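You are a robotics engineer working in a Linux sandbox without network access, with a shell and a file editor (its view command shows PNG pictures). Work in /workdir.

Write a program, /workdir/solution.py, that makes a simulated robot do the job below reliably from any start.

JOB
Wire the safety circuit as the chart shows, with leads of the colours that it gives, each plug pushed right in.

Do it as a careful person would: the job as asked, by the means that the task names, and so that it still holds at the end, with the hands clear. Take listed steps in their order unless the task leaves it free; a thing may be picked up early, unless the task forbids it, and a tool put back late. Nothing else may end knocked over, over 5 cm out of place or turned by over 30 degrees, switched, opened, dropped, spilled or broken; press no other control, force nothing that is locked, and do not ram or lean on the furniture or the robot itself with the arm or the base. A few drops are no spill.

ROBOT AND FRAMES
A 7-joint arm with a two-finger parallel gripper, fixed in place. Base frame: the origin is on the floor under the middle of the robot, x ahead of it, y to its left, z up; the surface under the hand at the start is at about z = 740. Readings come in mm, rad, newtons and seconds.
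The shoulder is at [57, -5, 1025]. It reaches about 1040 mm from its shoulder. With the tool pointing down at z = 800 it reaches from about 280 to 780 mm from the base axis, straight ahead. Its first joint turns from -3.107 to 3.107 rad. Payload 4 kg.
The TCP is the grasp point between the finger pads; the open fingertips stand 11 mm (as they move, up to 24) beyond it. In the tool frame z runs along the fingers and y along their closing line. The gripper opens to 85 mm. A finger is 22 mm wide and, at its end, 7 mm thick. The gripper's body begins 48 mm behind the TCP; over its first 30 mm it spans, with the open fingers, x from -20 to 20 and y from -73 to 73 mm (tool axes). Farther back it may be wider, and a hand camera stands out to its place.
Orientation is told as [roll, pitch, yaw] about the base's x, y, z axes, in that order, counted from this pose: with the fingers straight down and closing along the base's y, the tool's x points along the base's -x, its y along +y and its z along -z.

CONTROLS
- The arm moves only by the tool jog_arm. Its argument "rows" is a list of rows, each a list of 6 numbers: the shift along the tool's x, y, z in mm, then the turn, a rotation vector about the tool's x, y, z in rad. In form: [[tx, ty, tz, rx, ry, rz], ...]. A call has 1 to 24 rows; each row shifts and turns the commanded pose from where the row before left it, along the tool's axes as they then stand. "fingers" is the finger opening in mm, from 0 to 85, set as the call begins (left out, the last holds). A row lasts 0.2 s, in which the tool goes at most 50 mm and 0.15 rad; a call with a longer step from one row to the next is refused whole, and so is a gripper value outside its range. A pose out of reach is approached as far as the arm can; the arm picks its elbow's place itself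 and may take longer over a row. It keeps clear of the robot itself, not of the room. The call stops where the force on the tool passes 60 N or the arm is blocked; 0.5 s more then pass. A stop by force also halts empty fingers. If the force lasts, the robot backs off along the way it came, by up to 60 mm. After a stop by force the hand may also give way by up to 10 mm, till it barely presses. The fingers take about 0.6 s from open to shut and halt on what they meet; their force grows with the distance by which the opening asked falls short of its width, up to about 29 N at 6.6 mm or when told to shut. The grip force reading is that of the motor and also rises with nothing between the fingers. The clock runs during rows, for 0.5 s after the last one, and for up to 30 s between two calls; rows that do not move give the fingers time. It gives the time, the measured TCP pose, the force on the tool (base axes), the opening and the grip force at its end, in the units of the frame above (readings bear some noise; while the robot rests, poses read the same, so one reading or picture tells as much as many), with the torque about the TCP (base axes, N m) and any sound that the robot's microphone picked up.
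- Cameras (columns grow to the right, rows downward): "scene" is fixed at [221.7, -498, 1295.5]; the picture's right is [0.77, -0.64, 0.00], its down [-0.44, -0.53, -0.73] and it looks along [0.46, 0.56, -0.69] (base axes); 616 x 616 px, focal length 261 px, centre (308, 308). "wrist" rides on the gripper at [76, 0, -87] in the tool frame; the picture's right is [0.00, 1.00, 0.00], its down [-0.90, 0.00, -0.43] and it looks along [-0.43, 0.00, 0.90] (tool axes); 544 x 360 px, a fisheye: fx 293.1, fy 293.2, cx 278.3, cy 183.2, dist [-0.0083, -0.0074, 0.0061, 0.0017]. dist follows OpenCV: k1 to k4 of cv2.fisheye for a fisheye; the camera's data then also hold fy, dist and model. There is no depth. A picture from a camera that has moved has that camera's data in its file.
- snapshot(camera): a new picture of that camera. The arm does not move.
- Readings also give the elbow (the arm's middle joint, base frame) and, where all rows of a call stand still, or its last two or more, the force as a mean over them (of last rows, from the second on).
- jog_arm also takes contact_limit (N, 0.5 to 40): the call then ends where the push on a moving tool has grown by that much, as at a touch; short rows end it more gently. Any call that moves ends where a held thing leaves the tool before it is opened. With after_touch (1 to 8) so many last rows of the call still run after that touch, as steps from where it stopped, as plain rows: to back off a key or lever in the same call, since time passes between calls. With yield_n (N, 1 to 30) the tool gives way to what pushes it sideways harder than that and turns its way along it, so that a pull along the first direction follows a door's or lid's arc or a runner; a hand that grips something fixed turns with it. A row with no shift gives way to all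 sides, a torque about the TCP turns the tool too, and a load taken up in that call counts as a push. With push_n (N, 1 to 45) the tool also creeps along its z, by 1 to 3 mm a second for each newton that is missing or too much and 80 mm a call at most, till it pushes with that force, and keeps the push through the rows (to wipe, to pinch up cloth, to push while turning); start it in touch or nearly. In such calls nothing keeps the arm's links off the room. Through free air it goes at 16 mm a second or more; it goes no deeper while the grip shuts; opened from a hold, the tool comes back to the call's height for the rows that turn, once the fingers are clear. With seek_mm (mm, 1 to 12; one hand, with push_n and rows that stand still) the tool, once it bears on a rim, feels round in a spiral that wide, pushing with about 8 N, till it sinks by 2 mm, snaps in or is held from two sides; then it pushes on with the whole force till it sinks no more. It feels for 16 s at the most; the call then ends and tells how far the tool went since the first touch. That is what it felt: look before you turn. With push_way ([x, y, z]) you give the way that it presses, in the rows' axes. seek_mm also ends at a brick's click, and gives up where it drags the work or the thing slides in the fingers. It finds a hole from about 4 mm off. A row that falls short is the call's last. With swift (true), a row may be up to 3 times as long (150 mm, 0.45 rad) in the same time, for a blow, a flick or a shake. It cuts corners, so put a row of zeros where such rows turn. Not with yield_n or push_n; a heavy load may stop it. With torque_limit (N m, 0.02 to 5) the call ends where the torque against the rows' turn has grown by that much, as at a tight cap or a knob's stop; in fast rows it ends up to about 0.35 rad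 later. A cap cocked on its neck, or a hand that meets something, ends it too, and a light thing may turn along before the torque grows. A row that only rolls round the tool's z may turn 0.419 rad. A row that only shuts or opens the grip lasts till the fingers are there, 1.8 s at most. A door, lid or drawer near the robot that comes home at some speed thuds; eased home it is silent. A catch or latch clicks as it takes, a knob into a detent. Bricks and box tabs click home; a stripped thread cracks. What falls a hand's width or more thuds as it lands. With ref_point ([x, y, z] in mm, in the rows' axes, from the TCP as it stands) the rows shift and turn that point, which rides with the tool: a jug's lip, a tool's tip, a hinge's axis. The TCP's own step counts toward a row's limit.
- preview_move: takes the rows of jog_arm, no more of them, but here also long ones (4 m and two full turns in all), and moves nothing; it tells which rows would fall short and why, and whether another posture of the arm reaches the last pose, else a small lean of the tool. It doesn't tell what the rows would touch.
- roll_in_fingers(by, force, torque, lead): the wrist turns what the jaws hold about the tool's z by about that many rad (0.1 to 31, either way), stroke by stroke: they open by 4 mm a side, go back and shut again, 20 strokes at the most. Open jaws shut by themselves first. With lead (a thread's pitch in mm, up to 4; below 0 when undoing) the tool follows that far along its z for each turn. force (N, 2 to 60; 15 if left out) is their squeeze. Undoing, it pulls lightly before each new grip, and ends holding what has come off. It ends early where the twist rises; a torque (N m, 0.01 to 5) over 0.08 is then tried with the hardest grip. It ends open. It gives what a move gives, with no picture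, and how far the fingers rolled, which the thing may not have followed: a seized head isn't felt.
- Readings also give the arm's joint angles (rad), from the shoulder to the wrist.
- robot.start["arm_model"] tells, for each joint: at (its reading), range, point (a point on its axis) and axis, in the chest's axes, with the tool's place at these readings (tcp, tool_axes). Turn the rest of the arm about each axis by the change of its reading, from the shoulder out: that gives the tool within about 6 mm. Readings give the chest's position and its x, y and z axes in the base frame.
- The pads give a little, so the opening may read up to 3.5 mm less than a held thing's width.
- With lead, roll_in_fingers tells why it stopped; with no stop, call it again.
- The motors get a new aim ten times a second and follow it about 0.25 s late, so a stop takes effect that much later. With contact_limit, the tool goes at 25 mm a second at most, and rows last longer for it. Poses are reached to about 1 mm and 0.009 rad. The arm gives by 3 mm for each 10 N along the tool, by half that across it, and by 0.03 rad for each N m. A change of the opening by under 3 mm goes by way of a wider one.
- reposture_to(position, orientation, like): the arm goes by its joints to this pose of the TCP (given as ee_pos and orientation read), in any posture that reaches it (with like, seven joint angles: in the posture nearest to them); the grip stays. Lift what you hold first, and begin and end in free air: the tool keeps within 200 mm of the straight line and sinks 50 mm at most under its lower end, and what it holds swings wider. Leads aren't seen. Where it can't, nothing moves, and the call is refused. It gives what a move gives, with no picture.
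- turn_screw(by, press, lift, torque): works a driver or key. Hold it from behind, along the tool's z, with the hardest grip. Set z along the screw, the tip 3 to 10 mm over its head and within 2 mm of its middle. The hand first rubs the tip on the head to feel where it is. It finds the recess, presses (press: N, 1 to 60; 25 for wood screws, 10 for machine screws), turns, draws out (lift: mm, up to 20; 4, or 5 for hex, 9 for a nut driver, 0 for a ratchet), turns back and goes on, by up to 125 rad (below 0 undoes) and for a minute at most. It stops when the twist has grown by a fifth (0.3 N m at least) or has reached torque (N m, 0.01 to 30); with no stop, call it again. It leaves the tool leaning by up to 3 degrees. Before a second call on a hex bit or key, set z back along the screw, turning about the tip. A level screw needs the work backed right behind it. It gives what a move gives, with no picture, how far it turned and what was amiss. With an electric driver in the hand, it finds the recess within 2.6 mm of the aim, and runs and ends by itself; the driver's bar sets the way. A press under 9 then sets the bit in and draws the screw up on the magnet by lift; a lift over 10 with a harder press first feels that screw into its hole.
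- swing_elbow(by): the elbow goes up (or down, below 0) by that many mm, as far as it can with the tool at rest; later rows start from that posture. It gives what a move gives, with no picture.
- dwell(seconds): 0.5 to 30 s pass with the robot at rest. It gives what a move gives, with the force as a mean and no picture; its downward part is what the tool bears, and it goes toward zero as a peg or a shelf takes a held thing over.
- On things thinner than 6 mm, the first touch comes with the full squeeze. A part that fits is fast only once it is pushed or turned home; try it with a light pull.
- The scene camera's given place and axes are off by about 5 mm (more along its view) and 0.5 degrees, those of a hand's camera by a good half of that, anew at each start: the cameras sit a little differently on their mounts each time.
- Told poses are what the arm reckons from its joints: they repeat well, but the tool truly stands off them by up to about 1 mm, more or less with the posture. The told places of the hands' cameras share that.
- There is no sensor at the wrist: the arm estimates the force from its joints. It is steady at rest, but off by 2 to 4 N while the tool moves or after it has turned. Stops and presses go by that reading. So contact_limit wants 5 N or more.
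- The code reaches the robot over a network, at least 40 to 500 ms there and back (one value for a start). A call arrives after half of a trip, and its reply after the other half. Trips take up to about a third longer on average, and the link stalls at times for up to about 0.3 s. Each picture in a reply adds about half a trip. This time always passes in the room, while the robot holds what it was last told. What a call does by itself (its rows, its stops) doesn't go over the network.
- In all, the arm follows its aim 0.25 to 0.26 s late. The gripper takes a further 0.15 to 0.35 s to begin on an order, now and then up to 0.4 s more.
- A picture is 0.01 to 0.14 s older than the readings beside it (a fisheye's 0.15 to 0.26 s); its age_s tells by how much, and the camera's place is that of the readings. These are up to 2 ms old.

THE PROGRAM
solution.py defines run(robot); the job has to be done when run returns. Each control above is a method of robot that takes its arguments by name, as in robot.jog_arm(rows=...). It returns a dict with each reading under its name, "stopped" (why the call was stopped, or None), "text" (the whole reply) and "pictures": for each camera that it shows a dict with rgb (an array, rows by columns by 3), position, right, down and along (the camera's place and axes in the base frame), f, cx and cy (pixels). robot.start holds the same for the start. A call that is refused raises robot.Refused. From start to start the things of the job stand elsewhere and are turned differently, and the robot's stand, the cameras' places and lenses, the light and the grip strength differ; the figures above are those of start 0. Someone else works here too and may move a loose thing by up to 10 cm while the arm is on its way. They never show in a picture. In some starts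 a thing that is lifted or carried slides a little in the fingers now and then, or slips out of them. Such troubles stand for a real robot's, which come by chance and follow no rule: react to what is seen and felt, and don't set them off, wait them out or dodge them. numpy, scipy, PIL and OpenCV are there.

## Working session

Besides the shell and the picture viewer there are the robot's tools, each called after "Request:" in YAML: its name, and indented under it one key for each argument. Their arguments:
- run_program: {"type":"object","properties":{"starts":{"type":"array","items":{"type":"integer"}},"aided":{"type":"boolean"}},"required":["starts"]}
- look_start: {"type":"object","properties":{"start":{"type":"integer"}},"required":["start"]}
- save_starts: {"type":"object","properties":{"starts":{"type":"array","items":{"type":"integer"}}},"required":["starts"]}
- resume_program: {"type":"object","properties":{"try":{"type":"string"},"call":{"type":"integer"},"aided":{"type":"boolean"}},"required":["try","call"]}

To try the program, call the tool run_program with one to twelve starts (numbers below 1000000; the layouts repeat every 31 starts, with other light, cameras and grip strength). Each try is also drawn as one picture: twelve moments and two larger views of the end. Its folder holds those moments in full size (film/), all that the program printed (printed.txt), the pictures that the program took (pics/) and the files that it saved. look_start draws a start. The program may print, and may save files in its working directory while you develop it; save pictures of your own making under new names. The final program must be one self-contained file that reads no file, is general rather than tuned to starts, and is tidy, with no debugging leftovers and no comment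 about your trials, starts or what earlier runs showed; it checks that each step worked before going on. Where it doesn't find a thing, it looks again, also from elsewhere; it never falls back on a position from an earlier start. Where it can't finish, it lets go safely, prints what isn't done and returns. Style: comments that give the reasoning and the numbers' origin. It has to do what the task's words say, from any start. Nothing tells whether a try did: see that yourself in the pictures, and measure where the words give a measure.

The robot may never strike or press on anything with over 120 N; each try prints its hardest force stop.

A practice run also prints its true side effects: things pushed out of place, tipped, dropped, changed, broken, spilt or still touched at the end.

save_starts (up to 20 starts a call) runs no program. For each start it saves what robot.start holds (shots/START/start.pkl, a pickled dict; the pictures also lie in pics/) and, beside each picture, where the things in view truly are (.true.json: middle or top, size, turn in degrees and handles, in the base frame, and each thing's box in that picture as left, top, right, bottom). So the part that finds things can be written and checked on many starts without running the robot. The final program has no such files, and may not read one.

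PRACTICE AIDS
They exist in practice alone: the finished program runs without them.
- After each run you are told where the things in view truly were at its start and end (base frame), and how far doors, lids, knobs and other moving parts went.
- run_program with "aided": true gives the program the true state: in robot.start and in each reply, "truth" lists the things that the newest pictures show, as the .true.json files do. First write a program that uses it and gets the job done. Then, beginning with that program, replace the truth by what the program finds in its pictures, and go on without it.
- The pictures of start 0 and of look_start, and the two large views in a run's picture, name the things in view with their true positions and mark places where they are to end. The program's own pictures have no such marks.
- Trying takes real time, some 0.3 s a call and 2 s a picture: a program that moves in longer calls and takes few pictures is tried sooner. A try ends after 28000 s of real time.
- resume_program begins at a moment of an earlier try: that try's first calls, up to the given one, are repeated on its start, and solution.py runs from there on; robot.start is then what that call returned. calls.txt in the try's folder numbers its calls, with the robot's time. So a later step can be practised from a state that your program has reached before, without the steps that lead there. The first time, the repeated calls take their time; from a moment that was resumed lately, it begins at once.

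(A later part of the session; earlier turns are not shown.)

```bash
cd /workdir && sed -n 1101,1400p solution.py
```

```text
        return [plug for leads in self.leads.values() for plug in leads.seated]

    @property
    def loose(self):
        return [plug for leads in self.leads.values() for plug in leads.loose]

    # ---- moving and looking

    def travel(self, position, axes, **options):
        """Move through free air, over the top of the board where that is in the way."""
        arm, poses = self.arm, [(position, axes)]
        high = [-np.inf, -np.inf, TABLE + 165]
        yaws = bearing(arm.axes[:, 0]), bearing(axes[:, 0])
        if np.ptp(yaws) > 3:    # the shorter way round would run the last joint into its limit
            self.travel(np.maximum(arm.position, high), hand_axes(np.mean(yaws), 0))
        if self.board:
            shift = position - arm.position
            turn = Rotation.from_matrix(arm.axes.T @ axes).as_rotvec()
            room = [clearance(self.board, self.seated, arm.position + share * shift,
                              arm.axes @ Rotation.from_rotvec(share * turn).as_matrix(), gap)
                    for share in np.linspace(0, 1, 30)
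                    for gap in (arm.gap, options.get("fingers", arm.gap))]
            if min(room) < 12:
                poses[:0] = [(np.maximum(arm.position, high), arm.axes),
                             (np.maximum(position, high), axes)]
        if not arm.follow(poses, wait=1, **options):
            raise Setback("the hand was stopped on its way")

    def view(self, eye, yaw, lean):
        """Take a picture with the camera as near to eye as reach and room allow."""
        axes = hand_axes(yaw, lean)
        position = self.arm.within_reach(eye - axes @ self.arm.camera, axes)
        while self.board and clearance(self.board, self.seated, position, axes, OPEN) < 15:
            position += 5 * UP
        self.travel(position, axes, fingers=OPEN)
        return self.arm.look()

    def views_of(self, point, yaw):
        """Near pictures of something that lies along yaw: from either side, then from above."""
        if not can_face(point, yaw):
            yaw += np.pi
        aside = heading(yaw + np.pi / 2)
        aside *= np.copysign(1, aside @ (self.arm.position - point))
        # Near the robot, the hand stands more upright, to keep the wrist away from the shoulder.
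        upright = np.interp(np.hypot(*point[:2]), [360, 470], [0.25, 0])
        eye = point + 185 * (UP + upright * heading(yaw))
        return [self.view(eye + shift * aside, yaw, 0.25 - upright) for shift in (115, -115, 0)]

    # ---- getting to know the place

    def locate_board(self):
        # With the camera on the board's side, the last joint works in the middle of its range.
        # The half turn to there has to go the way that unwinds it.
        self.arm.move(self.arm.position, hand_axes(np.copysign(np.pi / 2, self.arm.joints[6]), 0))
        for x, y in ((600, 40), (520, -120), (520, 200), (700, 40)):
            first = self.view(np.array([x, y, TABLE + 420.0]), 0, LOOK_DOWN)
            self.board = board = find_board(first, TABLE)
            if board is None:
                continue
            # Views from different sides tell the camera's error apart from the board's place.
            views = ((-90, 200, 0, 0.6), (-110, 60, 0.8, 0.45), (-90, 0, 0, 0.6),
                     (-110, -60, -0.8, 0.45), (-90, -200, 0, 0.6))
            shots = [self.view(board.point(inward, left, 180), board.yaw + yaw, lean)
                     for inward, left, yaw, lean in views]
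            fit = calibrate([first] + shots, board)
            if fit:
                self.board, self.arm.mount_error = fit
                return
        raise GiveUp("the board was not found")

    def learn_wires(self):
        board = self.board
        for inward, left in itertools.product((30, -20), (0, -110, 110)):
            shot = self.view(board.point(inward, left, 400), board.yaw, 0.82)
            if wires := read_chart(shot, board.table):
                break
        else:
            raise GiveUp("the chart could not be read")
        shot = self.view(board.point(-130, 0, 440), board.yaw, 0.3)
        for colour in COLOURS:
            own = [(a, b) for each, a, b in wires if each == colour]
            if own:
                glimpsed = find_plugs(shot, board, colour, [])
                self.leads[colour] = Leads(colour, own, glimpsed[:2 * len(own)])

    def survey(self, leads):
        """Find all plugs of a colour in one picture, and which of them are joined."""
        board, known, complete, partial = self.board, leads.plugs, 0, []
        leads.lone = None
        # Shift inward, to the left and up, and turn, from the view that should do.
        for *shift, yaw in ((0, 0, 0, 0), (30, 50, 40, 0), (-50, -50, 40, 0), (-30, 0, 0, 1.2),
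                            (-30, 0, 0, -1.2), (0, 170, 90, 0), (0, -170, 90, 0), (-130, 0, 90, 0)):
            spots = [plug.middle for plug in known] or board.sockets[np.ravel(leads.wires)]
            inward, left, _ = board.local(np.array(spots)).T
            # Leads reach about 200 back from their plugs.
            over = [inward.max() - 95, (left.min() + left.max()) / 2, 350]
            eye = board.point(*np.add(over, shift))
            # High up and far to the side, the arm would come near the scene camera's stand.
            eye[1] = np.clip(eye[1], -360, 360)
            shot = self.view(eye, board.yaw + yaw, 0.25)
            for plug in leads.seated:
                rear = plug.at(range(4, 26, 3))
                gone = sample(shot.coloured, shot.project(rear)).mean() < 0.4
                if gone and shot.shows_plainly(rear):
                    plug.socket, plug.home = None, False
            found = leads.seated + find_plugs(shot, board, leads.colour, self.seated)
            if len(found) >= leads.count:
                leads.update(found[:leads.count], shot, board)
                known, complete = leads.plugs, complete + 1
                if leads.certainty > 8 or complete == 3:
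                    return
            else:
                known = leads.plugs + found
                partial.append((found, shot))
        if not complete:
            leads.lone = lone_plug(*max(partial, key=lambda view: len(view[0])), board)
            raise Setback(f"not all {leads.colour} plugs were found")

    def measure(self, plug):
        """Refine a loose plug's pose and support from three near views, and return them."""
        board = self.board
        shots = self.views_of(plug.middle, plug.yaw)
        for shot in reversed(shots):
            found = find_plugs(shot, board, plug.colour, self.seated)
            seen = min(found, key=plug.distance, default=None)
            if seen and seen.distance(plug) < 17:
                break
        else:
            plug.support = 0.0
            return shots
        # One picture leaves open whether it lies flat on the table or hangs on something.
        ray = (shot.origin - seen.middle) / (shot.origin - seen.middle)[2]
        guesses = [Plug(plug.colour, seen.middle + (z - seen.middle[2]) * ray, seen.yaw, climb)
                   for z in board.table + np.arange(PLUG_RADIUS, 50, 3)
                   for climb in np.arange(-6, 7) / 8]
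        fits = [fit_plug(shots, guess, lying_on(board.table))
                for guess in (seen, likeliest(shots, guesses))]
        fit = max(fits, key=lambda each: each.support)
        plug.support = fit.support
        if fit.support > 0.45:
            plug.take_pose(fit)
            # From above, a plug that hangs in a socket looks like one on the table.
            misses = np.linalg.norm(board.sockets + 10 * board.inward - plug.at(PIN_END), axis=1)
            if misses.min() < 8:
                plug.socket = int(misses.argmin())
        return shots

    def inspect(self, plugs, tolerance):
        """See whether these plugs, which are close together, are in their sockets and right in.

        The tolerance counts from where a plug was last seen, which cancels the arm's own error.
        """
        board = self.board
        left = SOCKET_LEFT[[plug.socket for plug in plugs]].mean()
        outs = dict.fromkeys(plugs)
        for shift in (0, 50, -50):
            shot = self.view(board.point(-35, left + shift, 205), board.yaw, 0.25)
            outs = {plug: protrusion(shot, board, plug.colour, plug.socket) if out is None else out
                    for plug, out in outs.items()}
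            if None not in outs.values():
                break
        for plug, out in outs.items():
            if out is None:
                plug.socket, plug.home = None, False
            else:
                before = max(-board.local(plug.at(BARREL_END))[0], 0)
                home = plug.home and out < before + tolerance
                plug.take_pose(seated_plug(board, plug.colour, plug.socket, out))
                plug.home = home

    # ---- gripping and letting go

    def least_lean(self, socket):
        """Leaning the fingers ahead draws the wrist back, which far sockets call for."""
        for lean in self.LEANS:
            axes = hand_axes(self.board.yaw, lean)
            position = self.board.sockets[socket] - 19 * self.board.inward - 20 * axes[:, 2]
            if self.arm.spare_reach(position, axes) > 25:
                break
        return lean

    def plan_grasp(self, shots, centre, yaw, radius, leans):
        """A grasp from above that the arm can reach and has room for, or None."""
        middle, opening, crowding = place_fingers(shots, centre, yaw, radius)
        # A cable is so thin that the fingertips have to go right down to the table.
        floor = self.board.table + (0.8 if radius > CABLE_RADIUS else -1.0)
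        for roll, lean in itertools.product((0, 0.1, -0.1), leans):
            axes = hand_axes(yaw, lean, roll)
            position = over_floor(middle, axes, opening, floor)
            reach = min(self.arm.spare_reach(position + above * UP, axes) for above in (0, 50))
            if (can_face(centre, yaw) and reach > 0
                    and clearance(self.board, self.seated, position, axes, opening) > 2):
                return Grasp(position, axes, opening, crowding)
        return None

    def close_on(self, grasp, radius):
        arm = self.arm
        self.travel(grasp.position + 55 * UP, grasp.axes, fingers=float(grasp.opening))
        arm.settle(grasp.position + 15 * UP, grasp.axes, step=20, contact_limit=self.SNAG)
        if not arm.move(grasp.position, grasp.axes, step=5, contact_limit=8):
            if arm.position[2] > grasp.position[2] + 4:
                raise Setback("a finger came down on something")
        elif arm.position[2] > grasp.position[2] + 0.6:
            arm.move(grasp.position, grasp.axes)
        arm.set_fingers(0)
        if not self.holds(radius):
            raise Setback("the fingers did not shut on what they went for")

    def holds(self, radius):
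        """The pads give by about 0.6."""
        return abs(self.arm.gap + 0.6 - 2 * radius) < 1.5

    def let_go(self):
        """Open just enough, for neighbours may be near, and rise clear of everything."""
        arm = self.arm
        arm.set_fingers(min(arm.gap + 10, OPEN))
        rise = self.board.table + MODULE_HEIGHT + FINGER_TIP + 16 - arm.position[2]
        if rise > 0:
            arm.move(arm.position + rise * UP, step=20)

    def visits(self, plug, within):
        """How often the hand has gone for a plug about here."""
        return sum(plug.distance(earlier) < within for earlier in self.visited)

    def take(self, plug, least_lean=0.0):
        """Grip a plug by its barrel. Returns the hold, or None if other things are in the way."""
        arm = self.arm
        shots = self.measure(plug) if plug.socket is None else []
        if plug.socket is not None:
            return self.unplug(plug)
        # What has once left the plug where it was is not tried twice in a row.
        again = self.visits(plug, 5) % 2
        nudged = self.visits(plug, 40) - self.visits(plug, 5)
        self.visited.append(Plug(plug.colour, plug.middle, plug.yaw))
        if not plug.support and not again:
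            raise Setback("the plug is no longer where it was seen")
        # Held level later on, a plug that points up now leaves the fingers with less lean.
        least_lean += plug.climb - 0.06
        leans = [lean for lean in self.LEANS if lean > least_lean] or self.LEANS[::-1]
        # Beyond 28 the fingers would meet the module before the plug is home.
        grasps = {along: self.plan_grasp(shots, plug.at(along), plug.yaw, PLUG_RADIUS, leans)
                  for along in range(18, 29, 2) if plug.support > 0.45}
        costs = {along: grasp.crowding + abs(along - 24)
                 for along, grasp in grasps.items() if grasp}
        grasp = grasps[min(costs, key=costs.get)] if costs else None
        # A cable along one side makes up to 70, which the fingers mostly push away; one across
        # the barrel makes twice that. Where moving the plug has not helped, more is put up with.
        if grasp is None or (grasp.crowding > 70 + 40 * nudged) != again:
            return None
        self.close_on(grasp, PLUG_RADIUS)
        hold = Hold(plug, arm.position, arm.axes)
        # Lifted straight up, the pin would take along a cable that lies across it.
        if place_fingers(shots, plug.at(PIN_END - 11), plug.yaw, PLUG_RADIUS)[2] > 5:
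            back = arm.position - 22 * heading(plug.yaw) + 3 * UP
            arm.move(back, step=11, contact_limit=self.SNAG)
        return hold

    def unplug(self, plug):
        """Grip a plug that is in a socket, and draw it out."""
        arm, axes = self.arm, hand_axes(self.board.yaw, self.least_lean(plug.socket))
        opening = 22    # leaves room to the next plugs, which are 34 away
        position = over_floor(plug.at(22), axes, opening, self.board.table)
        try:
            self.close_on(Grasp(position, axes, opening, 0), PLUG_RADIUS)
        except Setback:
            if arm.gap < 1:
                plug.socket, plug.home = None, False
            raise
        hold = Hold(plug, arm.position, arm.axes)
        self.back_off(hold)
        if not self.holds(PLUG_RADIUS):
            raise Setback("the plug did not come out")
        plug.take_pose(hold.plug_pose(arm.position, arm.axes))
        return hold

    def back_off(self, hold):
        """Draw the held plug straight back until its pin is clear of the board."""
        arm, board = self.arm, self.board
        inward = board.local(hold.plug_pose(arm.position, arm.axes).at(PIN_END))[0]
        if inward > -10:
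            arm.move(arm.position - (inward + self.STAND_OFF) * board.inward, step=4)

    # ---- making room

    def free_spot(self, plug):
        """A place on the open table for a plug's middle, near its lead and clear of the others."""
        board = self.board
        near = np.clip(board.local((plug.middle + plug.twin.middle) / 2)[1], -380, 380)
        spots = np.array([board.point(self.OPEN_TABLE - back, near + shift, PLUG_RADIUS + 1)
                          for back in (0, 20) for shift in range(-100, 101, 10)])
        cost = 0.15 * np.linalg.norm(spots - plug.middle, axis=1)
        # Carried across its twin's cable, the plug would put a twist into the lead.
        ways = np.linspace(plug.middle[:2], spots[:, :2], 40)
        cost += 30 * (cKDTree(plug.twin.cable[:24, :2]).query(ways)[0].min(axis=0) < PLUG_RADIUS)
        for other in self.loose:
            if other is not plug:
                cost += 2 * np.maximum(38 - cKDTree(other.at(range(-20, 90, 5))).query(spots)[0], 0)
            if other is not plug and other.cable is not None:
                cost += np.maximum(20 - cKDTree(other.cable[:32]).query(spots)[0], 0)
        return spots[cost.argmin()]
```

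```bash
cd /workdir && sed -n 1401,1700p solution.py
```

```text
    def lay_down(self, position, axes, lift):
        """Take what is held back from the board and on to this pose, and let go there.

        The way is low, so that the cable is pushed along and does not fold under.
        """
        arm, board = self.arm, self.board
        raised = arm.position + lift * UP
        back = raised - max(board.local(raised)[0] + 110, 0) * board.inward
        arm.follow([(raised, arm.axes), (back, arm.axes), (position + min(lift, 25) * UP, axes)],
                   step=22, contact_limit=self.SNAG)
        if arm.gap > 1:
            arm.move(np.r_[arm.position[:2], position[2]], step=10, contact_limit=self.SNAG)
        pose = arm.position, arm.axes
        self.let_go()
        return pose

    def put_aside(self, plug, hold, lift):
        spot = self.free_spot(plug)
        # A plug that sits too steeply in the fingers to be held level lands on one end.
        axes = hand_axes(self.board.yaw, np.clip(hold.lean, -0.2, 0.5))
        spot += abs(axes[2] @ hold.axis) * BARREL_MIDDLE * UP
        plug.take_pose(hold.plug_pose(*self.lay_down(spot - axes @ hold.middle, axes, lift)))

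    def pull_clear(self, plug):
        """Pinch a plug's cable where it lies free, and draw the plug out onto the open table."""
        arm, board = self.arm, self.board
        shots = self.views_of(plug.cable[14], bearing(plug.cable[6] - plug.cable[22]))
        options = []
        for index in range(5, 26, 2):
            spine = find_stretch(shots, plug, index, board.table)
            pinched, yaw = spine[1:-1].mean(axis=0), bearing(spine[-1] - spine[0])
            # The fingers pinch a cable as well either way round.
            grasp = self.plan_grasp(shots, pinched, yaw if can_face(pinched, yaw) else yaw + np.pi,
                                    CABLE_RADIUS, (0, *self.LEANS))
            plain = min(sample(np.maximum(shot.cover[plug.colour], shot.hidden),
                               shot.project(spine)).mean() for shot in shots)
            if grasp and plain > 0.5 and shots[-1].shows_plainly(spine):
                tried = sum(np.linalg.norm((pinched - spot)[:2]) < 15 for spot in self.pinched)
                options.append((grasp.crowding + index + 40 * tried, index, pinched, grasp))
        if not options:
            raise Setback("neither the plug nor its cable can be gripped")
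        _, index, pinched, grasp = min(options)
        self.pinched.append(pinched)
        behind = CABLE_STEP * index
        # The cable is stiff enough for the plug to turn with it, and so to face the board.
        turn = np.clip(wrap(board.yaw - plug.yaw), -1.5, 1.5)
        spin = Rotation.from_rotvec(turn * UP).as_matrix()
        to_plug = spin @ (plug.middle - pinched)
        goal = self.free_spot(plug) - to_plug + max(to_plug @ board.inward - 70, 0) * board.inward
        # A seated twin tethers the cable, which needs some slack to bend.
        for share in np.linspace(1, 0.1, 10):
            shift = share * (goal - pinched) * [1, 1, 0]
            slack = CABLE_LENGTH - behind - np.linalg.norm(pinched + shift - plug.twin.at(0))
            if ((plug.twin.socket is None or slack > 45)
                    and arm.spare_reach(grasp.position + shift, grasp.axes) > 0):
                break
        self.close_on(grasp, CABLE_RADIUS)
        shift[2] = board.table + 5 - pinched[2]
        self.lay_down(arm.position + shift, spin @ arm.axes, 30)
        laid = pinched + (arm.position - grasp.position) * [1, 1, 0]
        plug.take_pose(Plug(plug.colour, laid + to_plug, plug.yaw + turn))

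    def draw_out(self, plug):
        """Get a plug that cannot be gripped into the open: by its twin or its cable, in turn."""
        twin, visits = plug.twin, self.visits(plug, 25)
        # A seated twin is only taken out again once the cable has been tried twice.
        by_twin = visits % 2 if twin.socket is None else not visits % 3
        way_back = self.board.local(twin.middle)[0] - self.OPEN_TABLE
        if by_twin and way_back > 55 and (hold := self.take(twin)):
            self.put_aside(twin, hold, 30)
        else:
            self.pull_clear(plug)

    def move_away(self, plug):
        if hold := self.take(plug):
            self.put_aside(plug, hold, 12)
        else:
            self.draw_out(plug)

    # ---- plugging in

    def pose_before(self, hold, socket):
        """The tool's pose with the held plug before its socket, if it can go on from there."""
        board, mouth = self.board, self.board.sockets[socket]
        home = hold.tool_pose(mouth + (PIN_END - BARREL_END) * board.inward, board.yaw)
        if (hold.lean > 0.7 or self.arm.spare_reach(*home) < 0
                or clearance(board, self.seated, *home, self.arm.gap) < 1):
            raise Setback("the plug cannot be pushed home the way that it is held")
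        return hold.tool_pose(mouth - self.STAND_OFF * board.inward, board.yaw)

    def carry(self, hold, socket):
        """Lift the held plug over the seated ones, and bring it down in front of its socket."""
        arm, board = self.arm, self.board
        inward, _, height = board.local(hold.plug_pose(arm.position, arm.axes).middle)
        raised = arm.position + (self.CARRY_HEIGHT - height) * UP
        position, axes = self.pose_before(hold, socket)
        poses = [(raised, arm.axes), (raised - max(inward + 47, 0) * board.inward, arm.axes),
                 (position + (self.CARRY_HEIGHT - SOCKET_HEIGHT) * UP, axes), (position, axes)]
        arrived = arm.follow(poses, step=22, wait=1, contact_limit=self.SNAG)
        if not self.holds(PLUG_RADIUS):
            raise Setback("the plug slipped on the way")
        if not arrived:
            raise Setback("the plug snagged on the way")

    def insert(self, hold, socket):
        """Feel the pin into the socket and push it home. Returns whether a snap was heard."""
        arm, board = self.arm, self.board
        mouth = board.sockets[socket]

        def tip():
            return hold.plug_pose(arm.position, arm.axes).at(PIN_END)

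        def depth():
            return (tip() - mouth) @ board.inward

        def press(point):
            arm.move(*hold.tool_pose(point, board.yaw), step=3, wait=2, pressing=True)

        arm.heard = ""
        # The mouth's chamfer takes a pin that is 2 mm off. The height is the least sure.
        for left, up in ((0, 0), (0, 3), (0, -3), (3, 0), (-3, 0), (0, 6), (0, -6)):
            hold.check(arm.look(), board)
            position, axes = self.pose_before(hold, socket)
            offset = left * board.left + up * UP
            arm.settle(position + offset + (self.STAND_OFF - 5) * board.inward, axes)
            # On the face, these 8 mm only bend the arm, with about 15 N; in the hole they take 5 N.
            press(mouth + offset + 8 * board.inward)
            if not self.holds(PLUG_RADIUS):
                return False
            if depth() > 3 and -arm.force @ board.inward < 11:
                break
            arm.move(position + offset, axes, step=5, wait=1)
        else:
            raise Setback("the pin did not find the socket")
        aim = tip() - depth() * board.inward
        # The arm gives by 7 mm under the 15 N that it takes.
        for beyond in (7, 11, 15):
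            press(aim + (PIN_END - BARREL_END + beyond) * board.inward)
            if "snap" in arm.heard or not self.holds(PLUG_RADIUS):
                break
        arm.move(arm.position, arm.axes, pressing=True)
        if "snap" not in arm.heard and depth() < 11:
            raise Setback("the pin did not go in far enough to let go")
        return "snap" in arm.heard

    def plug_in(self, plug, socket):
        arm = self.arm
        hold = self.take(plug, self.least_lean(socket))
        if hold is None:
            self.draw_out(plug)
            return
        try:
            self.carry(hold, socket)
            snapped = self.insert(hold, socket)
        except Setback:
            plug.take_pose(hold.plug_pose(arm.position, arm.axes))
            if arm.gap > 1:
                self.back_off(hold)
                self.put_aside(plug, hold, max(self.board.table + 60 - plug.middle[2], 15))
            raise
        self.let_go()
        plug.take_pose(seated_plug(self.board, plug.colour, socket))
        plug.home = True
        # Without the snap, the picture alone has to bear that out.
        self.inspect([plug], self.SNAP_DEPTH if snapped else self.SNAP_DEPTH / 4)

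    # ---- the order of work

    def under(self, wire, plug):
        """Whether a loose plug lies inside the loop that this wire will make, or too near it.

        The cable leaves the sockets straight, and then curves in to meet itself 200 from the board.
        """
        inward, left, _ = self.board.local(plug.middle)
        ends = SOCKET_LEFT[list(wire)]
        half_width = np.ptp(ends) * np.interp(-inward, [70, 100, 130, 180], [0.48, 0.41, 0.31, 0.1])
        return inward > -205 and abs(left - ends.mean()) < half_width + 24

    def plans(self):
        """For each wire that is still to be made, its moves."""
        return {wire: moves for colour, leads in self.leads.items()
                if leads.doubts and self.steps[colour] < self.MOST_STEPS
                for wire, moves in leads.plan(self.board).items()}

    def crossed_wires(self):
        """The wires whose leads lie across each other on the table."""
        cables = {wire: moves[0][0].cable[:, :2] for wire, moves in self.plans().items()}
        return {wire for wire, other in itertools.permutations(cables, 2)
                if cKDTree(cables[wire]).query(cables[other])[0].min() < 1.5 * CABLE_RADIUS}

    def next_move(self, crossed):
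        """The plug to handle next and its socket, or None for a socket if it is only in the way.

        Leads that are begun come first. Crossed ones drag each other along, so they come next,
        while there are few loops to get under; then those that will cover the fewest loose plugs.
        """
        plans = self.plans()
        loose = {wire: [plug for plug, _ in moves if plug.socket is None]
                 for wire, moves in plans.items()}

        def covered(wire):
            return [plug for other in plans if other != wire
                    for plug in loose[other] if self.under(wire, plug)]

        def cost(wire):
            rescued = sum(plug in covered(other) for other in plans for plug in loose[wire])
            return len(plans[wire]), len(covered(wire)) - 0.2 * rescued - 2.5 * (wire in crossed)

        if not plans:
            return None
        wire = min(plans, key=cost)
        if covered(wire) and len(plans[wire]) == 2:
            return covered(wire)[0], None
        return plans[wire][0]

    def attempt(self, colour, step, *arguments):
        """Do a step. After a setback, free the hand and return False."""
        try:
            if self.arm.twisted:
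                self.travel(*self.REST)
                self.arm.untwist(*self.REST)
            step(*arguments)
            return True
        except Setback as setback:
            print(f"With a {colour} lead, {setback}.")
            self.steps[colour] += 1
            self.let_go()
            return False

    def wire_up(self):
        """Handle one plug after the other, each after a fresh look at the leads of its colour."""
        fresh = {colour for colour, leads in self.leads.items()
                 if not leads.done and self.attempt(colour, self.survey, leads)}
        crossed = self.crossed_wires()
        while move := self.next_move(crossed):
            plug, socket = move
            leads = self.leads[plug.colour]
            if plug.colour in fresh:
                fresh.clear()
                self.steps[plug.colour] += 1
                if socket is None:
                    self.attempt(plug.colour, self.move_away, plug)
                else:
                    self.attempt(plug.colour, self.plug_in, plug, socket)
            elif self.attempt(plug.colour, self.survey, leads):
                fresh.add(plug.colour)
            else:
                self.steps[plug.colour] += 5
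                if leads.lone:      # moving it draws its twin out of hiding
                    fresh.clear()
                    self.attempt(plug.colour, self.move_away, leads.lone)

    def work(self):
        self.locate_board()
        self.learn_wires()
        for _ in range(3):
            self.wire_up()
            # Later work may have tugged at a plug, so all are looked at again, two by two.
            for first in range(0, len(SOCKET_NAMES), 2):
                if pair := [plug for plug in self.seated if plug.socket in (first, first + 1)]:
                    self.attempt(pair[0].colour, self.inspect, pair, self.SNAP_DEPTH / 2)
            if all(leads.done for leads in self.leads.values()):
                break

    def missing(self):
        """The wires that are not made, in words."""
        return [f"{colour} from {SOCKET_NAMES[a]} to {SOCKET_NAMES[b]}"
                for colour, leads in self.leads.items()
                for a, b in (leads.plan(self.board) if leads.doubts else leads.wires)]


def run(robot):
    wiring = Wiring(robot)
    try:
        wiring.work()
    except (GiveUp, Setback, robot.Refused) as reason:
        print(f"Stopped: {reason}.")
    with contextlib.suppress(Setback, robot.Refused):
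        if wiring.board:
            wiring.let_go()
        wiring.travel(*wiring.REST)
    if not wiring.leads:
        print("Not done: no wire is made.")
    elif wiring.missing():
        print("Not done:", "; ".join(wiring.missing()))
    else:
        print("All wires are made, and each plug was seen to be right in.")
```

```bash
cd /workdir && md5sum solution.py && cp solution.py v/solution_025.py && (python -m pyflakes solution.py 2>&1 | head)
```

```text
d5cdf6a03257bf2c575b2636a7ab5f2d  solution.py
python3.13: No module named pyflakes
```

Request:
run_program:
  starts: [620,621,622,623,624,625,626,627,628,629,630]

```text
start 620: the program ran to its end; ended at 923 s after 454 calls; force stops 0; side effects: none; picture: runs/025_start620/film.png
truly, at the start (base frame, mm): red lead middle [413.0, 405.0, 743.0]; red plug middle [517.0, 358.0, 746.0], turned -124.0 degrees; red plug middle [494.0, 325.0, 746.0], turned -124.0 degrees; red lead middle [400.0, 234.0, 743.0]; red plug middle [509.0, 270.0, 746.0], turned -82.0 degrees; red plug middle [514.0, 230.0, 746.0], turned -82.0 degrees; yellow lead middle [438.0, 176.0, 743.0]; yellow plug middle [552.0, 188.0, 746.0], turned -94.0 degrees; yellow plug middle [549.0, 148.0, 746.0], turned -94.0 degrees; yellow lead middle [433.0, 34.0, 743.0]; yellow plug middle [539.0, 76.0, 746.0], turned -79.0 degrees; yellow plug middle [547.0, 37.0, 746.0], turned -79.0 degrees; blue lead middle [469.0, -90.0, 743.0]; blue plug middle [582.0, -68.0, 746.0], turned -89.0 degrees; blue plug middle [583.0, -108.0, 746.0], turned -89.0 degrees; blue lead middle [468.0, -166.0, 743.0]
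truly, at the end (base frame, mm): red lead middle [527.0, 203.0, 761.0]; red plug middle [630.0, 289.0, 774.0], turned -90.0 degrees; red plug middle [630.0, 119.0, 774.0], turned -90.0 degrees; red lead middle [533.0, 153.0, 762.0]; red plug middle [630.0, 255.0, 774.0], turned -90.0 degrees; red plug middle [630.0, 51.0, 774.0], turned -90.0 degrees; yellow lead middle [522.0, 143.0, 758.0]; yellow plug middle [630.0, 202.0, 774.0], turned -90.0 degrees; yellow plug middle [630.0, 85.0, 774.0], turned -90.0 degrees; yellow lead middle [529.0, 77.0, 762.0]; yellow plug middle [630.0, 168.0, 774.0], turned -90.0 degrees; yellow plug middle [630.0, -17.0, 774.0], turned -90.0 degrees; blue lead middle [529.0, -74.0, 760.0]; blue plug middle [630.0, 17.0, 774.0], turned -90.0 degrees; blue plug middle [631.0, -168.0, 774.0], turned -90.0 degrees; blue lead middle [528.0, -147.0, 769.0]
All wires are made, and each plug was seen to be right in.

start 621: the program ran to its end; ended at 782 s after 450 calls; force stops 0; side effects: none; picture: runs/025_start621/film.png
truly, at the start (base frame, mm): red lead middle [370.0, 339.0, 743.0]; red plug middle [462.0, 407.0, 746.0], turned -64.0 degrees; red plug middle [479.0, 371.0, 746.0], turned -64.0 degrees; red lead middle [450.0, 340.0, 746.0]; red plug middle [566.0, 335.0, 746.0], turned -116.0 degrees; red plug middle [549.0, 299.0, 746.0], turned -116.0 degrees; yellow lead middle [450.0, 178.0, 743.0]; yellow plug middle [555.0, 224.0, 746.0], turned -77.0 degrees; yellow plug middle [564.0, 185.0, 746.0], turned -77.0 degrees; yellow lead middle [452.0, 117.0, 743.0]; yellow plug middle [564.0, 141.0, 746.0], turned -88.0 degrees; yellow plug middle [565.0, 101.0, 746.0], turned -88.0 degrees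; blue lead middle [452.0, 20.0, 746.0]; blue plug middle [563.0, 47.0, 746.0], turned -83.0 degrees; blue plug middle [564.0, 28.0, 746.0], turned -82.0 degrees; blue lead middle [486.0, -25.0, 748.0]
truly, at the end (base frame, mm): red lead middle [528.0, 253.0, 759.0]; red plug middle [630.0, 339.0, 774.0], turned -90.0 degrees; red plug middle [630.0, 169.0, 774.0], turned -90.0 degrees; red lead middle [535.0, 198.0, 763.0]; red plug middle [630.0, 305.0, 774.0], turned -90.0 degrees; red plug middle [630.0, 101.0, 774.0], turned -90.0 degrees; yellow lead middle [522.0, 193.0, 757.0]; yellow plug middle [630.0, 252.0, 774.0], turned -90.0 degrees; yellow plug middle [630.0, 135.0, 774.0], turned -90.0 degrees; yellow lead middle [529.0, 127.0, 762.0]; yellow plug middle [630.0, 218.0, 774.0], turned -90.0 degrees; yellow plug middle [630.0, 33.0, 774.0], turned -90.0 degrees; blue lead middle [529.0, -29.0, 759.0]; blue plug middle [630.0, 67.0, 774.0], turned -90.0 degrees; blue plug middle [631.0, -118.0, 774.0], turned -90.0 degrees; blue lead middle [533.0, -88.0, 762.0]
All wires are made, and each plug was seen to be right in.

start 622: the program ran to its end; ended at 839 s after 433 calls; force stops 0; side effects: none; picture: runs/025_start622/film.png
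truly, at the start (base frame, mm): red lead middle [353.0, 510.0, 743.0]; red plug middle [466.0, 490.0, 746.0], turned -110.0 degrees; red plug middle [452.0, 452.0, 746.0], turned -110.0 degrees; red lead middle [410.0, 391.0, 743.0]; red plug middle [524.0, 384.0, 746.0], turned -104.0 degrees; red plug middle [515.0, 345.0, 746.0], turned -104.0 degrees; yellow lead middle [429.0, 230.0, 743.0]; yellow plug middle [536.0, 271.0, 746.0], turned -79.0 degrees; yellow plug middle [544.0, 232.0, 746.0], turned -79.0 degrees; yellow lead middle [411.0, 80.0, 743.0]; yellow plug middle [519.0, 117.0, 746.0], turned -82.0 degrees; yellow plug middle [525.0, 77.0, 746.0], turned -82.0 degrees; blue lead middle [416.0, 0.0, 743.0]; blue plug middle [525.0, 37.0, 746.0], turned -81.0 degrees; blue plug middle [531.0, -2.0, 746.0], turned -81.0 degrees; blue lead middle [414.0, -63.0, 743.0]
truly, at the end (base frame, mm): red lead middle [477.0, 302.0, 762.0]; red plug middle [580.0, 389.0, 774.0], turned -90.0 degrees; red plug middle [580.0, 219.0, 774.0], turned -90.0 degrees; red lead middle [483.0, 252.0, 763.0]; red plug middle [580.0, 355.0, 774.0], turned -90.0 degrees; red plug middle [580.0, 151.0, 774.0], turned -90.0 degrees; yellow lead middle [472.0, 243.0, 758.0]; yellow plug middle [580.0, 302.0, 774.0], turned -90.0 degrees; yellow plug middle [580.0, 185.0, 774.0], turned -90.0 degrees; yellow lead middle [479.0, 177.0, 762.0]; yellow plug middle [580.0, 268.0, 774.0], turned -90.0 degrees; yellow plug middle [580.0, 83.0, 774.0], turned -90.0 degrees; blue lead middle [478.0, 26.0, 764.0]; blue plug middle [580.0, 117.0, 774.0], turned -90.0 degrees; blue plug middle [580.0, -68.0, 774.0], turned -90.0 degrees; blue lead middle [472.0, -42.0, 757.0]
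All wires are made, and each plug was seen to be right in.

start 623: the program ran to its end; ended at 909 s after 430 calls; force stops 0; side effects: none; picture: runs/025_start623/film.png
truly, at the start (base frame, mm): red lead middle [592.0, 382.0, 743.0]; red plug middle [704.0, 360.0, 746.0], turned -111.0 degrees; red plug middle [689.0, 323.0, 746.0], turned -111.0 degrees; red lead middle [390.0, 183.0, 745.0]; red plug middle [503.0, 212.0, 746.0], turned -82.0 degrees; red plug middle [500.0, 179.0, 746.0], turned -85.0 degrees; yellow lead middle [405.0, 139.0, 743.0]; yellow plug middle [519.0, 121.0, 746.0], turned -109.0 degrees; yellow plug middle [504.0, 85.0, 746.0], turned -104.0 degrees; yellow lead middle [416.0, -1.0, 743.0]; yellow plug middle [529.0, 17.0, 746.0], turned -91.0 degrees; yellow plug middle [528.0, -23.0, 746.0], turned -91.0 degrees; blue lead middle [405.0, -112.0, 743.0]; blue plug middle [511.0, -67.0, 746.0], turned -77.0 degrees; blue plug middle [520.0, -106.0, 746.0], turned -77.0 degrees; blue lead middle [387.0, -233.0, 743.0]
truly, at the end (base frame, mm): red lead middle [527.0, 153.0, 760.0]; red plug middle [630.0, 239.0, 774.0], turned -90.0 degrees; red plug middle [630.0, 69.0, 774.0], turned -90.0 degrees; red lead middle [533.0, 103.0, 762.0]; red plug middle [630.0, 205.0, 774.0], turned -90.0 degrees; red plug middle [630.0, 1.0, 774.0], turned -90.0 degrees; yellow lead middle [522.0, 93.0, 758.0]; yellow plug middle [630.0, 152.0, 774.0], turned -90.0 degrees; yellow plug middle [630.0, 35.0, 774.0], turned -90.0 degrees; yellow lead middle [529.0, 28.0, 762.0]; yellow plug middle [630.0, 118.0, 774.0], turned -90.0 degrees; yellow plug middle [630.0, -67.0, 774.0], turned -90.0 degrees;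 blue lead middle [528.0, -127.0, 765.0]; blue plug middle [630.0, -33.0, 774.0], turned -90.0 degrees; blue plug middle [630.0, -218.0, 774.0], turned -90.0 degrees; blue lead middle [523.0, -194.0, 756.0]
All wires are made, and each plug was seen to be right in.

start 624: the program ran to its end; ended at 805 s after 423 calls; force stops 0; side effects: none; picture: runs/025_start624/film.png
truly, at the start (base frame, mm): red lead middle [473.0, 445.0, 743.0]; red plug middle [585.0, 427.0, 746.0], turned -89.0 degrees; red lead middle [332.0, 266.0, 743.0]; red plug middle [428.0, 328.0, 746.0], turned -67.0 degrees; red plug middle [443.0, 291.0, 746.0], turned -67.0 degrees; yellow lead middle [419.0, 222.0, 743.0]; yellow plug middle [532.0, 241.0, 746.0], turned -91.0 degrees; yellow plug middle [531.0, 201.0, 746.0], turned -91.0 degrees; yellow lead middle [385.0, 48.0, 743.0]; yellow plug middle [492.0, 88.0, 746.0], turned -80.0 degrees; yellow plug middle [499.0, 48.0, 746.0], turned -80.0 degrees; blue lead middle [395.0, -36.0, 743.0]; blue plug middle [507.0, -9.0, 746.0], turned -86.0 degrees; blue plug middle [510.0, -49.0, 746.0], turned -86.0 degrees; blue lead middle [421.0, -133.0, 743.0]; blue plug middle [529.0, -94.0, 746.0], turned -80.0 degrees
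truly, at the end (base frame, mm): red lead middle [477.0, 252.0, 762.0]; red plug middle [580.0, 339.0, 774.0], turned -90.0 degrees; red plug middle [581.0, 169.0, 774.0], turned -90.0 degrees; red lead middle [483.0, 202.0, 763.0]; red plug middle [580.0, 305.0, 774.0], turned -90.0 degrees; red plug middle [580.0, 101.0, 774.0], turned -90.0 degrees; yellow lead middle [472.0, 192.0, 758.0]; yellow plug middle [580.0, 252.0, 774.0], turned -90.0 degrees; yellow plug middle [580.0, 135.0, 774.0], turned -90.0 degrees; yellow lead middle [479.0, 127.0, 762.0]; yellow plug middle [580.0, 218.0, 774.0], turned -90.0 degrees; yellow plug middle [580.0, 33.0, 774.0], turned -90.0 degrees; blue lead middle [479.0, -22.0, 764.0]; blue plug middle [580.0, 67.0, 774.0], turned -90.0 degrees; blue plug middle [580.0, -118.0, 774.0], turned -90.0 degrees; blue lead middle [472.0, -93.0, 757.0]
All wires are made, and each plug was seen to be right in.

start 625: the program ran to its end; ended at 764 s after 431 calls; force stops 0; side effects: none; picture: runs/025_start625/film.png
truly, at the start (base frame, mm): red lead middle [459.0, 432.0, 743.0]; red plug middle [570.0, 468.0, 746.0], turned -77.0 degrees; red plug middle [569.0, 434.0, 746.0], turned -79.0 degrees; red lead middle [490.0, 366.0, 743.0]; red plug middle [604.0, 373.0, 746.0], turned -93.0 degrees; red plug middle [599.0, 334.0, 746.0], turned -97.0 degrees; yellow lead middle [524.0, 221.0, 743.0]; yellow plug middle [627.0, 271.0, 746.0], turned -74.0 degrees; yellow plug middle [638.0, 232.0, 746.0], turned -74.0 degrees; yellow lead middle [461.0, 129.0, 743.0]; yellow plug middle [575.0, 132.0, 746.0], turned -99.0 degrees; yellow plug middle [569.0, 92.0, 746.0], turned -99.0 degrees;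 blue lead middle [468.0, 14.0, 743.0]; blue plug middle [576.0, 52.0, 746.0], turned -80.0 degrees; blue plug middle [583.0, 13.0, 746.0], turned -80.0 degrees; blue lead middle [465.0, -54.0, 743.0]
truly, at the end (base frame, mm): red lead middle [577.0, 302.0, 762.0]; red plug middle [680.0, 389.0, 774.0], turned -90.0 degrees; red plug middle [680.0, 219.0, 774.0], turned -90.0 degrees; red lead middle [582.0, 252.0, 763.0]; red plug middle [680.0, 355.0, 774.0], turned -90.0 degrees; red plug middle [680.0, 151.0, 774.0], turned -90.0 degrees; yellow lead middle [572.0, 243.0, 758.0]; yellow plug middle [680.0, 302.0, 774.0], turned -90.0 degrees; yellow plug middle [680.0, 185.0, 774.0], turned -90.0 degrees; yellow lead middle [579.0, 178.0, 762.0]; yellow plug middle [680.0, 268.0, 774.0], turned -90.0 degrees; yellow plug middle [680.0, 83.0, 774.0], turned -90.0 degrees; blue lead middle [578.0, 24.0, 764.0]; blue plug middle [680.0, 117.0, 774.0], turned -90.0 degrees; blue plug middle [680.0, -68.0, 774.0], turned -90.0 degrees; blue lead middle [572.0, -42.0, 758.0]
truly, parts that move: trainer reset button slides from 0 (shut) to 4 (open) mm: -0 at the start, -0 to -0 on the way, -0 at the end
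All wires are made, and each plug was seen to be right in.

start 626: the program ran to its end; ended at 811 s after 443 calls; force stops 0; side effects: none; picture: runs/025_start626/film.png
truly, at the start (base frame, mm): red lead middle [437.0, 474.0, 743.0]; red plug middle [551.0, 475.0, 746.0], turned -100.0 degrees; red plug middle [544.0, 435.0, 746.0], turned -100.0 degrees; red lead middle [470.0, 365.0, 743.0]; red plug middle [584.0, 359.0, 746.0], turned -103.0 degrees; red plug middle [575.0, 320.0, 746.0], turned -103.0 degrees; yellow lead middle [457.0, 239.0, 744.0]; yellow plug middle [569.0, 275.0, 746.0], turned -80.0 degrees; yellow plug middle [568.0, 233.0, 746.0], turned -83.0 degrees; yellow lead middle [471.0, 192.0, 744.0]; yellow plug middle [580.0, 159.0, 746.0], turned -113.0 degrees; yellow plug middle [566.0, 128.0, 746.0], turned -114.0 degrees; blue lead middle [445.0, 40.0, 743.0]; blue plug middle [559.0, 37.0, 746.0], turned -101.0 degrees; blue plug middle [552.0, -2.0, 746.0], turned -101.0 degrees; blue lead middle [418.0, -73.0, 743.0]
truly, at the end (base frame, mm): red lead middle [528.0, 303.0, 759.0]; red plug middle [630.0, 389.0, 774.0], turned -90.0 degrees; red plug middle [630.0, 219.0, 774.0], turned -90.0 degrees; red lead middle [533.0, 252.0, 763.0]; red plug middle [630.0, 355.0, 774.0], turned -90.0 degrees; red plug middle [630.0, 151.0, 774.0], turned -90.0 degrees; yellow lead middle [523.0, 238.0, 756.0]; yellow plug middle [630.0, 302.0, 774.0], turned -90.0 degrees; yellow plug middle [630.0, 185.0, 774.0], turned -90.0 degrees; yellow lead middle [552.0, 179.0, 763.0]; yellow plug middle [630.0, 83.0, 774.0], turned -90.0 degrees; yellow plug middle [630.0, 268.0, 774.0], turned 90.0 degrees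; blue lead middle [529.0, 24.0, 762.0]; blue plug middle [630.0, 117.0, 774.0], turned -90.0 degrees; blue plug middle [630.0, -68.0, 774.0], turned -90.0 degrees; blue lead middle [522.0, -43.0, 757.0]
All wires are made, and each plug was seen to be right in.

start 627: the program ran to its end; ended at 769 s after 427 calls; force stops 0; side effects: none; picture: runs/025_start627/film.png
truly, at the start (base frame, mm): red lead middle [469.0, 470.0, 743.0]; red plug middle [580.0, 444.0, 746.0], turned -113.0 degrees; red plug middle [564.0, 407.0, 746.0], turned -113.0 degrees; red lead middle [438.0, 364.0, 743.0]; red plug middle [552.0, 351.0, 746.0], turned -107.0 degrees; red plug middle [540.0, 313.0, 746.0], turned -107.0 degrees; yellow lead middle [398.0, 208.0, 743.0]; yellow plug middle [510.0, 232.0, 746.0], turned -88.0 degrees; yellow plug middle [511.0, 192.0, 746.0], turned -88.0 degrees; yellow lead middle [478.0, 47.0, 743.0]; yellow plug middle [590.0, 71.0, 746.0], turned -89.0 degrees; yellow plug middle [591.0, 31.0, 746.0], turned -89.0 degrees; blue lead middle [428.0, -23.0, 743.0]; blue plug middle [541.0, -2.0, 746.0], turned -90.0 degrees; blue plug middle [541.0, -42.0, 746.0], turned -90.0 degrees; blue lead middle [416.0, -84.0, 743.0]
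truly, at the end (base frame, mm): red lead middle [527.0, 253.0, 761.0]; red plug middle [630.0, 339.0, 774.0], turned -90.0 degrees; red plug middle [630.0, 169.0, 774.0], turned -90.0 degrees; red lead middle [532.0, 202.0, 763.0]; red plug middle [630.0, 305.0, 774.0], turned -90.0 degrees; red plug middle [630.0, 101.0, 774.0], turned -90.0 degrees; yellow lead middle [522.0, 191.0, 757.0]; yellow plug middle [630.0, 252.0, 774.0], turned -90.0 degrees; yellow plug middle [630.0, 135.0, 774.0], turned -90.0 degrees; yellow lead middle [530.0, 127.0, 759.0]; yellow plug middle [630.0, 218.0, 774.0], turned -90.0 degrees; yellow plug middle [630.0, 33.0, 774.0], turned -90.0 degrees; blue lead middle [528.0, -27.0, 762.0]; blue plug middle [630.0, 67.0, 774.0], turned -90.0 degrees; blue plug middle [631.0, -118.0, 774.0], turned -90.0 degrees; blue lead middle [522.0, -92.0, 758.0]
All wires are made, and each plug was seen to be right in.

start 628: the program ran to its end; ended at 824 s after 423 calls; force stops 0; side effects: none; picture: runs/025_start628/film.png
truly, at the start (base frame, mm): red lead middle [404.0, 497.0, 743.0]; red plug middle [514.0, 466.0, 746.0], turned -116.0 degrees; red plug middle [496.0, 430.0, 746.0], turned -116.0 degrees; red lead middle [432.0, 352.0, 743.0]; red plug middle [544.0, 378.0, 746.0], turned -87.0 degrees; red plug middle [545.0, 338.0, 746.0], turned -87.0 degrees; yellow lead middle [420.0, 267.0, 743.0]; yellow plug middle [530.0, 300.0, 746.0], turned -84.0 degrees; yellow plug middle [534.0, 260.0, 746.0], turned -84.0 degrees; yellow lead middle [380.0, 100.0, 743.0]; yellow plug middle [486.0, 143.0, 746.0], turned -78.0 degrees; yellow plug middle [494.0, 104.0, 746.0], turned -78.0 degrees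; blue lead middle [382.0, 34.0, 743.0]; blue plug middle [496.0, 38.0, 746.0], turned -98.0 degrees; blue plug middle [491.0, -2.0, 746.0], turned -98.0 degrees; blue lead middle [398.0, -37.0, 743.0]
truly, at the end (base frame, mm): red lead middle [477.0, 302.0, 761.0]; red plug middle [580.0, 389.0, 774.0], turned -90.0 degrees; red plug middle [580.0, 219.0, 774.0], turned -90.0 degrees; red lead middle [483.0, 252.0, 762.0]; red plug middle [580.0, 355.0, 774.0], turned -90.0 degrees; red plug middle [580.0, 151.0, 774.0], turned -90.0 degrees; yellow lead middle [472.0, 243.0, 757.0]; yellow plug middle [580.0, 302.0, 774.0], turned -90.0 degrees; yellow plug middle [580.0, 185.0, 774.0], turned -90.0 degrees; yellow lead middle [480.0, 178.0, 760.0]; yellow plug middle [580.0, 268.0, 774.0], turned -90.0 degrees; yellow plug middle [580.0, 83.0, 774.0], turned -90.0 degrees; blue lead middle [478.0, 23.0, 762.0]; blue plug middle [580.0, 117.0, 774.0], turned -90.0 degrees; blue plug middle [580.0, -68.0, 774.0], turned -90.0 degrees; blue lead middle [472.0, -42.0, 757.0]
All wires are made, and each plug was seen to be right in.

start 629: the program ran to its end; ended at 870 s after 487 calls; force stops 0; side effects: none; picture: runs/025_start629/film.png
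truly, at the start (base frame, mm): red lead middle [433.0, 404.0, 743.0]; red plug middle [532.0, 460.0, 746.0], turned -71.0 degrees; red plug middle [546.0, 423.0, 746.0], turned -71.0 degrees; red lead middle [453.0, 310.0, 743.0]; red plug middle [555.0, 361.0, 746.0], turned -74.0 degrees; red plug middle [566.0, 322.0, 746.0], turned -74.0 degrees; yellow lead middle [422.0, 229.0, 744.0]; yellow plug middle [536.0, 269.0, 746.0], turned -79.0 degrees; yellow plug middle [526.0, 239.0, 747.0], turned -70.0 degrees; yellow lead middle [467.0, 179.0, 745.0]; yellow plug middle [579.0, 186.0, 746.0], turned -98.0 degrees; yellow plug middle [580.0, 149.0, 746.0], turned -97.0 degrees; blue lead middle [436.0, 8.0, 744.0]; blue plug middle [531.0, 75.0, 746.0], turned -61.0 degrees; blue plug middle [539.0, 49.0, 746.0], turned -60.0 degrees; blue lead middle [471.0, -40.0, 744.0]
truly, at the end (base frame, mm): red lead middle [528.0, 303.0, 760.0]; red plug middle [630.0, 389.0, 774.0], turned -90.0 degrees; red plug middle [630.0, 219.0, 774.0], turned -90.0 degrees; red lead middle [533.0, 252.0, 762.0]; red plug middle [630.0, 355.0, 774.0], turned -90.0 degrees; red plug middle [630.0, 151.0, 774.0], turned -90.0 degrees; yellow lead middle [524.0, 233.0, 757.0]; yellow plug middle [630.0, 302.0, 774.0], turned -90.0 degrees; yellow plug middle [630.0, 185.0, 774.0], turned -90.0 degrees; yellow lead middle [529.0, 175.0, 762.0]; yellow plug middle [630.0, 268.0, 774.0], turned -90.0 degrees; yellow plug middle [630.0, 83.0, 774.0], turned -90.0 degrees; blue lead middle [529.0, 17.0, 761.0]; blue plug middle [630.0, 117.0, 774.0], turned -90.0 degrees; blue plug middle [630.0, -68.0, 774.0], turned -90.0 degrees; blue lead middle [533.0, -46.0, 760.0]
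With a yellow lead, a finger came down on something.
All wires are made, and each plug was seen to be right in.

start 630: the program ran to its end; ended at 1004 s after 472 calls; force stops 0; side effects: none; picture: runs/025_start630/film.png
truly, at the start (base frame, mm): red lead middle [538.0, 528.0, 743.0]; red plug middle [650.0, 505.0, 746.0], turned -112.0 degrees; red plug middle [635.0, 468.0, 746.0], turned -112.0 degrees; red lead middle [508.0, 335.0, 743.0]; red plug middle [619.0, 364.0, 746.0], turned -86.0 degrees; red plug middle [622.0, 324.0, 746.0], turned -86.0 degrees; yellow lead middle [469.0, 279.0, 743.0]; yellow plug middle [583.0, 283.0, 746.0], turned -98.0 degrees; yellow plug middle [578.0, 244.0, 746.0], turned -98.0 degrees; yellow lead middle [485.0, 108.0, 743.0]; yellow plug middle [595.0, 140.0, 746.0], turned -84.0 degrees; yellow plug middle [599.0, 100.0, 746.0], turned -84.0 degrees; blue lead middle [529.0, 26.0, 743.0]; blue plug middle [642.0, 45.0, 746.0], turned -91.0 degrees; blue plug middle [642.0, 5.0, 746.0], turned -91.0 degrees; blue lead middle [422.0, -17.0, 743.0]
truly, at the end (base frame, mm): red lead middle [577.0, 302.0, 762.0]; red plug middle [680.0, 389.0, 774.0], turned -90.0 degrees; red plug middle [680.0, 219.0, 774.0], turned -90.0 degrees; red lead middle [583.0, 252.0, 763.0]; red plug middle [680.0, 355.0, 774.0], turned -90.0 degrees; red plug middle [680.0, 151.0, 774.0], turned -90.0 degrees; yellow lead middle [572.0, 243.0, 758.0]; yellow plug middle [680.0, 302.0, 774.0], turned -90.0 degrees; yellow plug middle [680.0, 185.0, 774.0], turned -90.0 degrees; yellow lead middle [579.0, 178.0, 761.0]; yellow plug middle [680.0, 268.0, 774.0], turned -90.0 degrees; yellow plug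 middle [680.0, 84.0, 774.0], turned -91.0 degrees; blue lead middle [579.0, 24.0, 760.0]; blue plug middle [680.0, 117.0, 774.0], turned -90.0 degrees; blue plug middle [681.0, -68.0, 774.0], turned -90.0 degrees; blue lead middle [573.0, -36.0, 760.0]
truly, parts that move: trainer reset button slides from 0 (shut) to 4 (open) mm: -0 at the start, -0 to -0 on the way, -0 at the end; trainer stop button slides from 0 (shut) to 8 (open) mm: 0 at the start, 0 to 0 on the way, 0 at the end
All wires are made, and each plug was seen to be right in.
```

```bash
cd /workdir && cat ver.py && python ver.py 025
```

```text
# python ver.py PREFIX : sheets of the charts (v/charts.png), the green pairing (v/green.png), final inspections (v/fin.png)
from dev import *
def pics(d):
    out=[]
    for f in sorted(glob.glob(d+'/pics/*_wrist.json'),key=lambda f:int(f.split('/')[-1].split('_')[0])):
        j=json.load(open(f)); out.append((f[:-5]+'.png',j))
    return out[1:]
def load(f,label,at=(200,262)):
    im=np.array(Image.open(f).convert('RGB')); cv2.putText(im,label+':'+f.split('/')[-1][:3],at,0,.6,(255,255,255),2); return im
if __name__=='__main__':
    D=sorted(glob.glob('runs/'+sys.argv[1]+'*'),key=lambda d:int(d.split('start')[1]))
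    charts=[];green=[];fin=[]
    for d in D:
        P=pics(d); s=d.split('start')[1]
        c=[(f,j) for f,j in P if j['position'][2]>1100 and j['along'][0]>0.3]
        y0=c[0][1]['position'][1]
        charts.append(load(c[0][0],s)[20:270,110:450])
        g=[(f,j) for f,j in P[8:] if j['position'][2]>1040 and j['position'][1]-y0<-175]
        green.append(load(g[-2][0],s)[:290,80:470])
        fin+= [load(f,s,(200,200))[40:210,190:370] for f,j in P[-4:]]
    sheet(charts,4,'v/charts.png');sheet(green,4,'v/green.png');sheet(fin,8,'v/fin.png')
```

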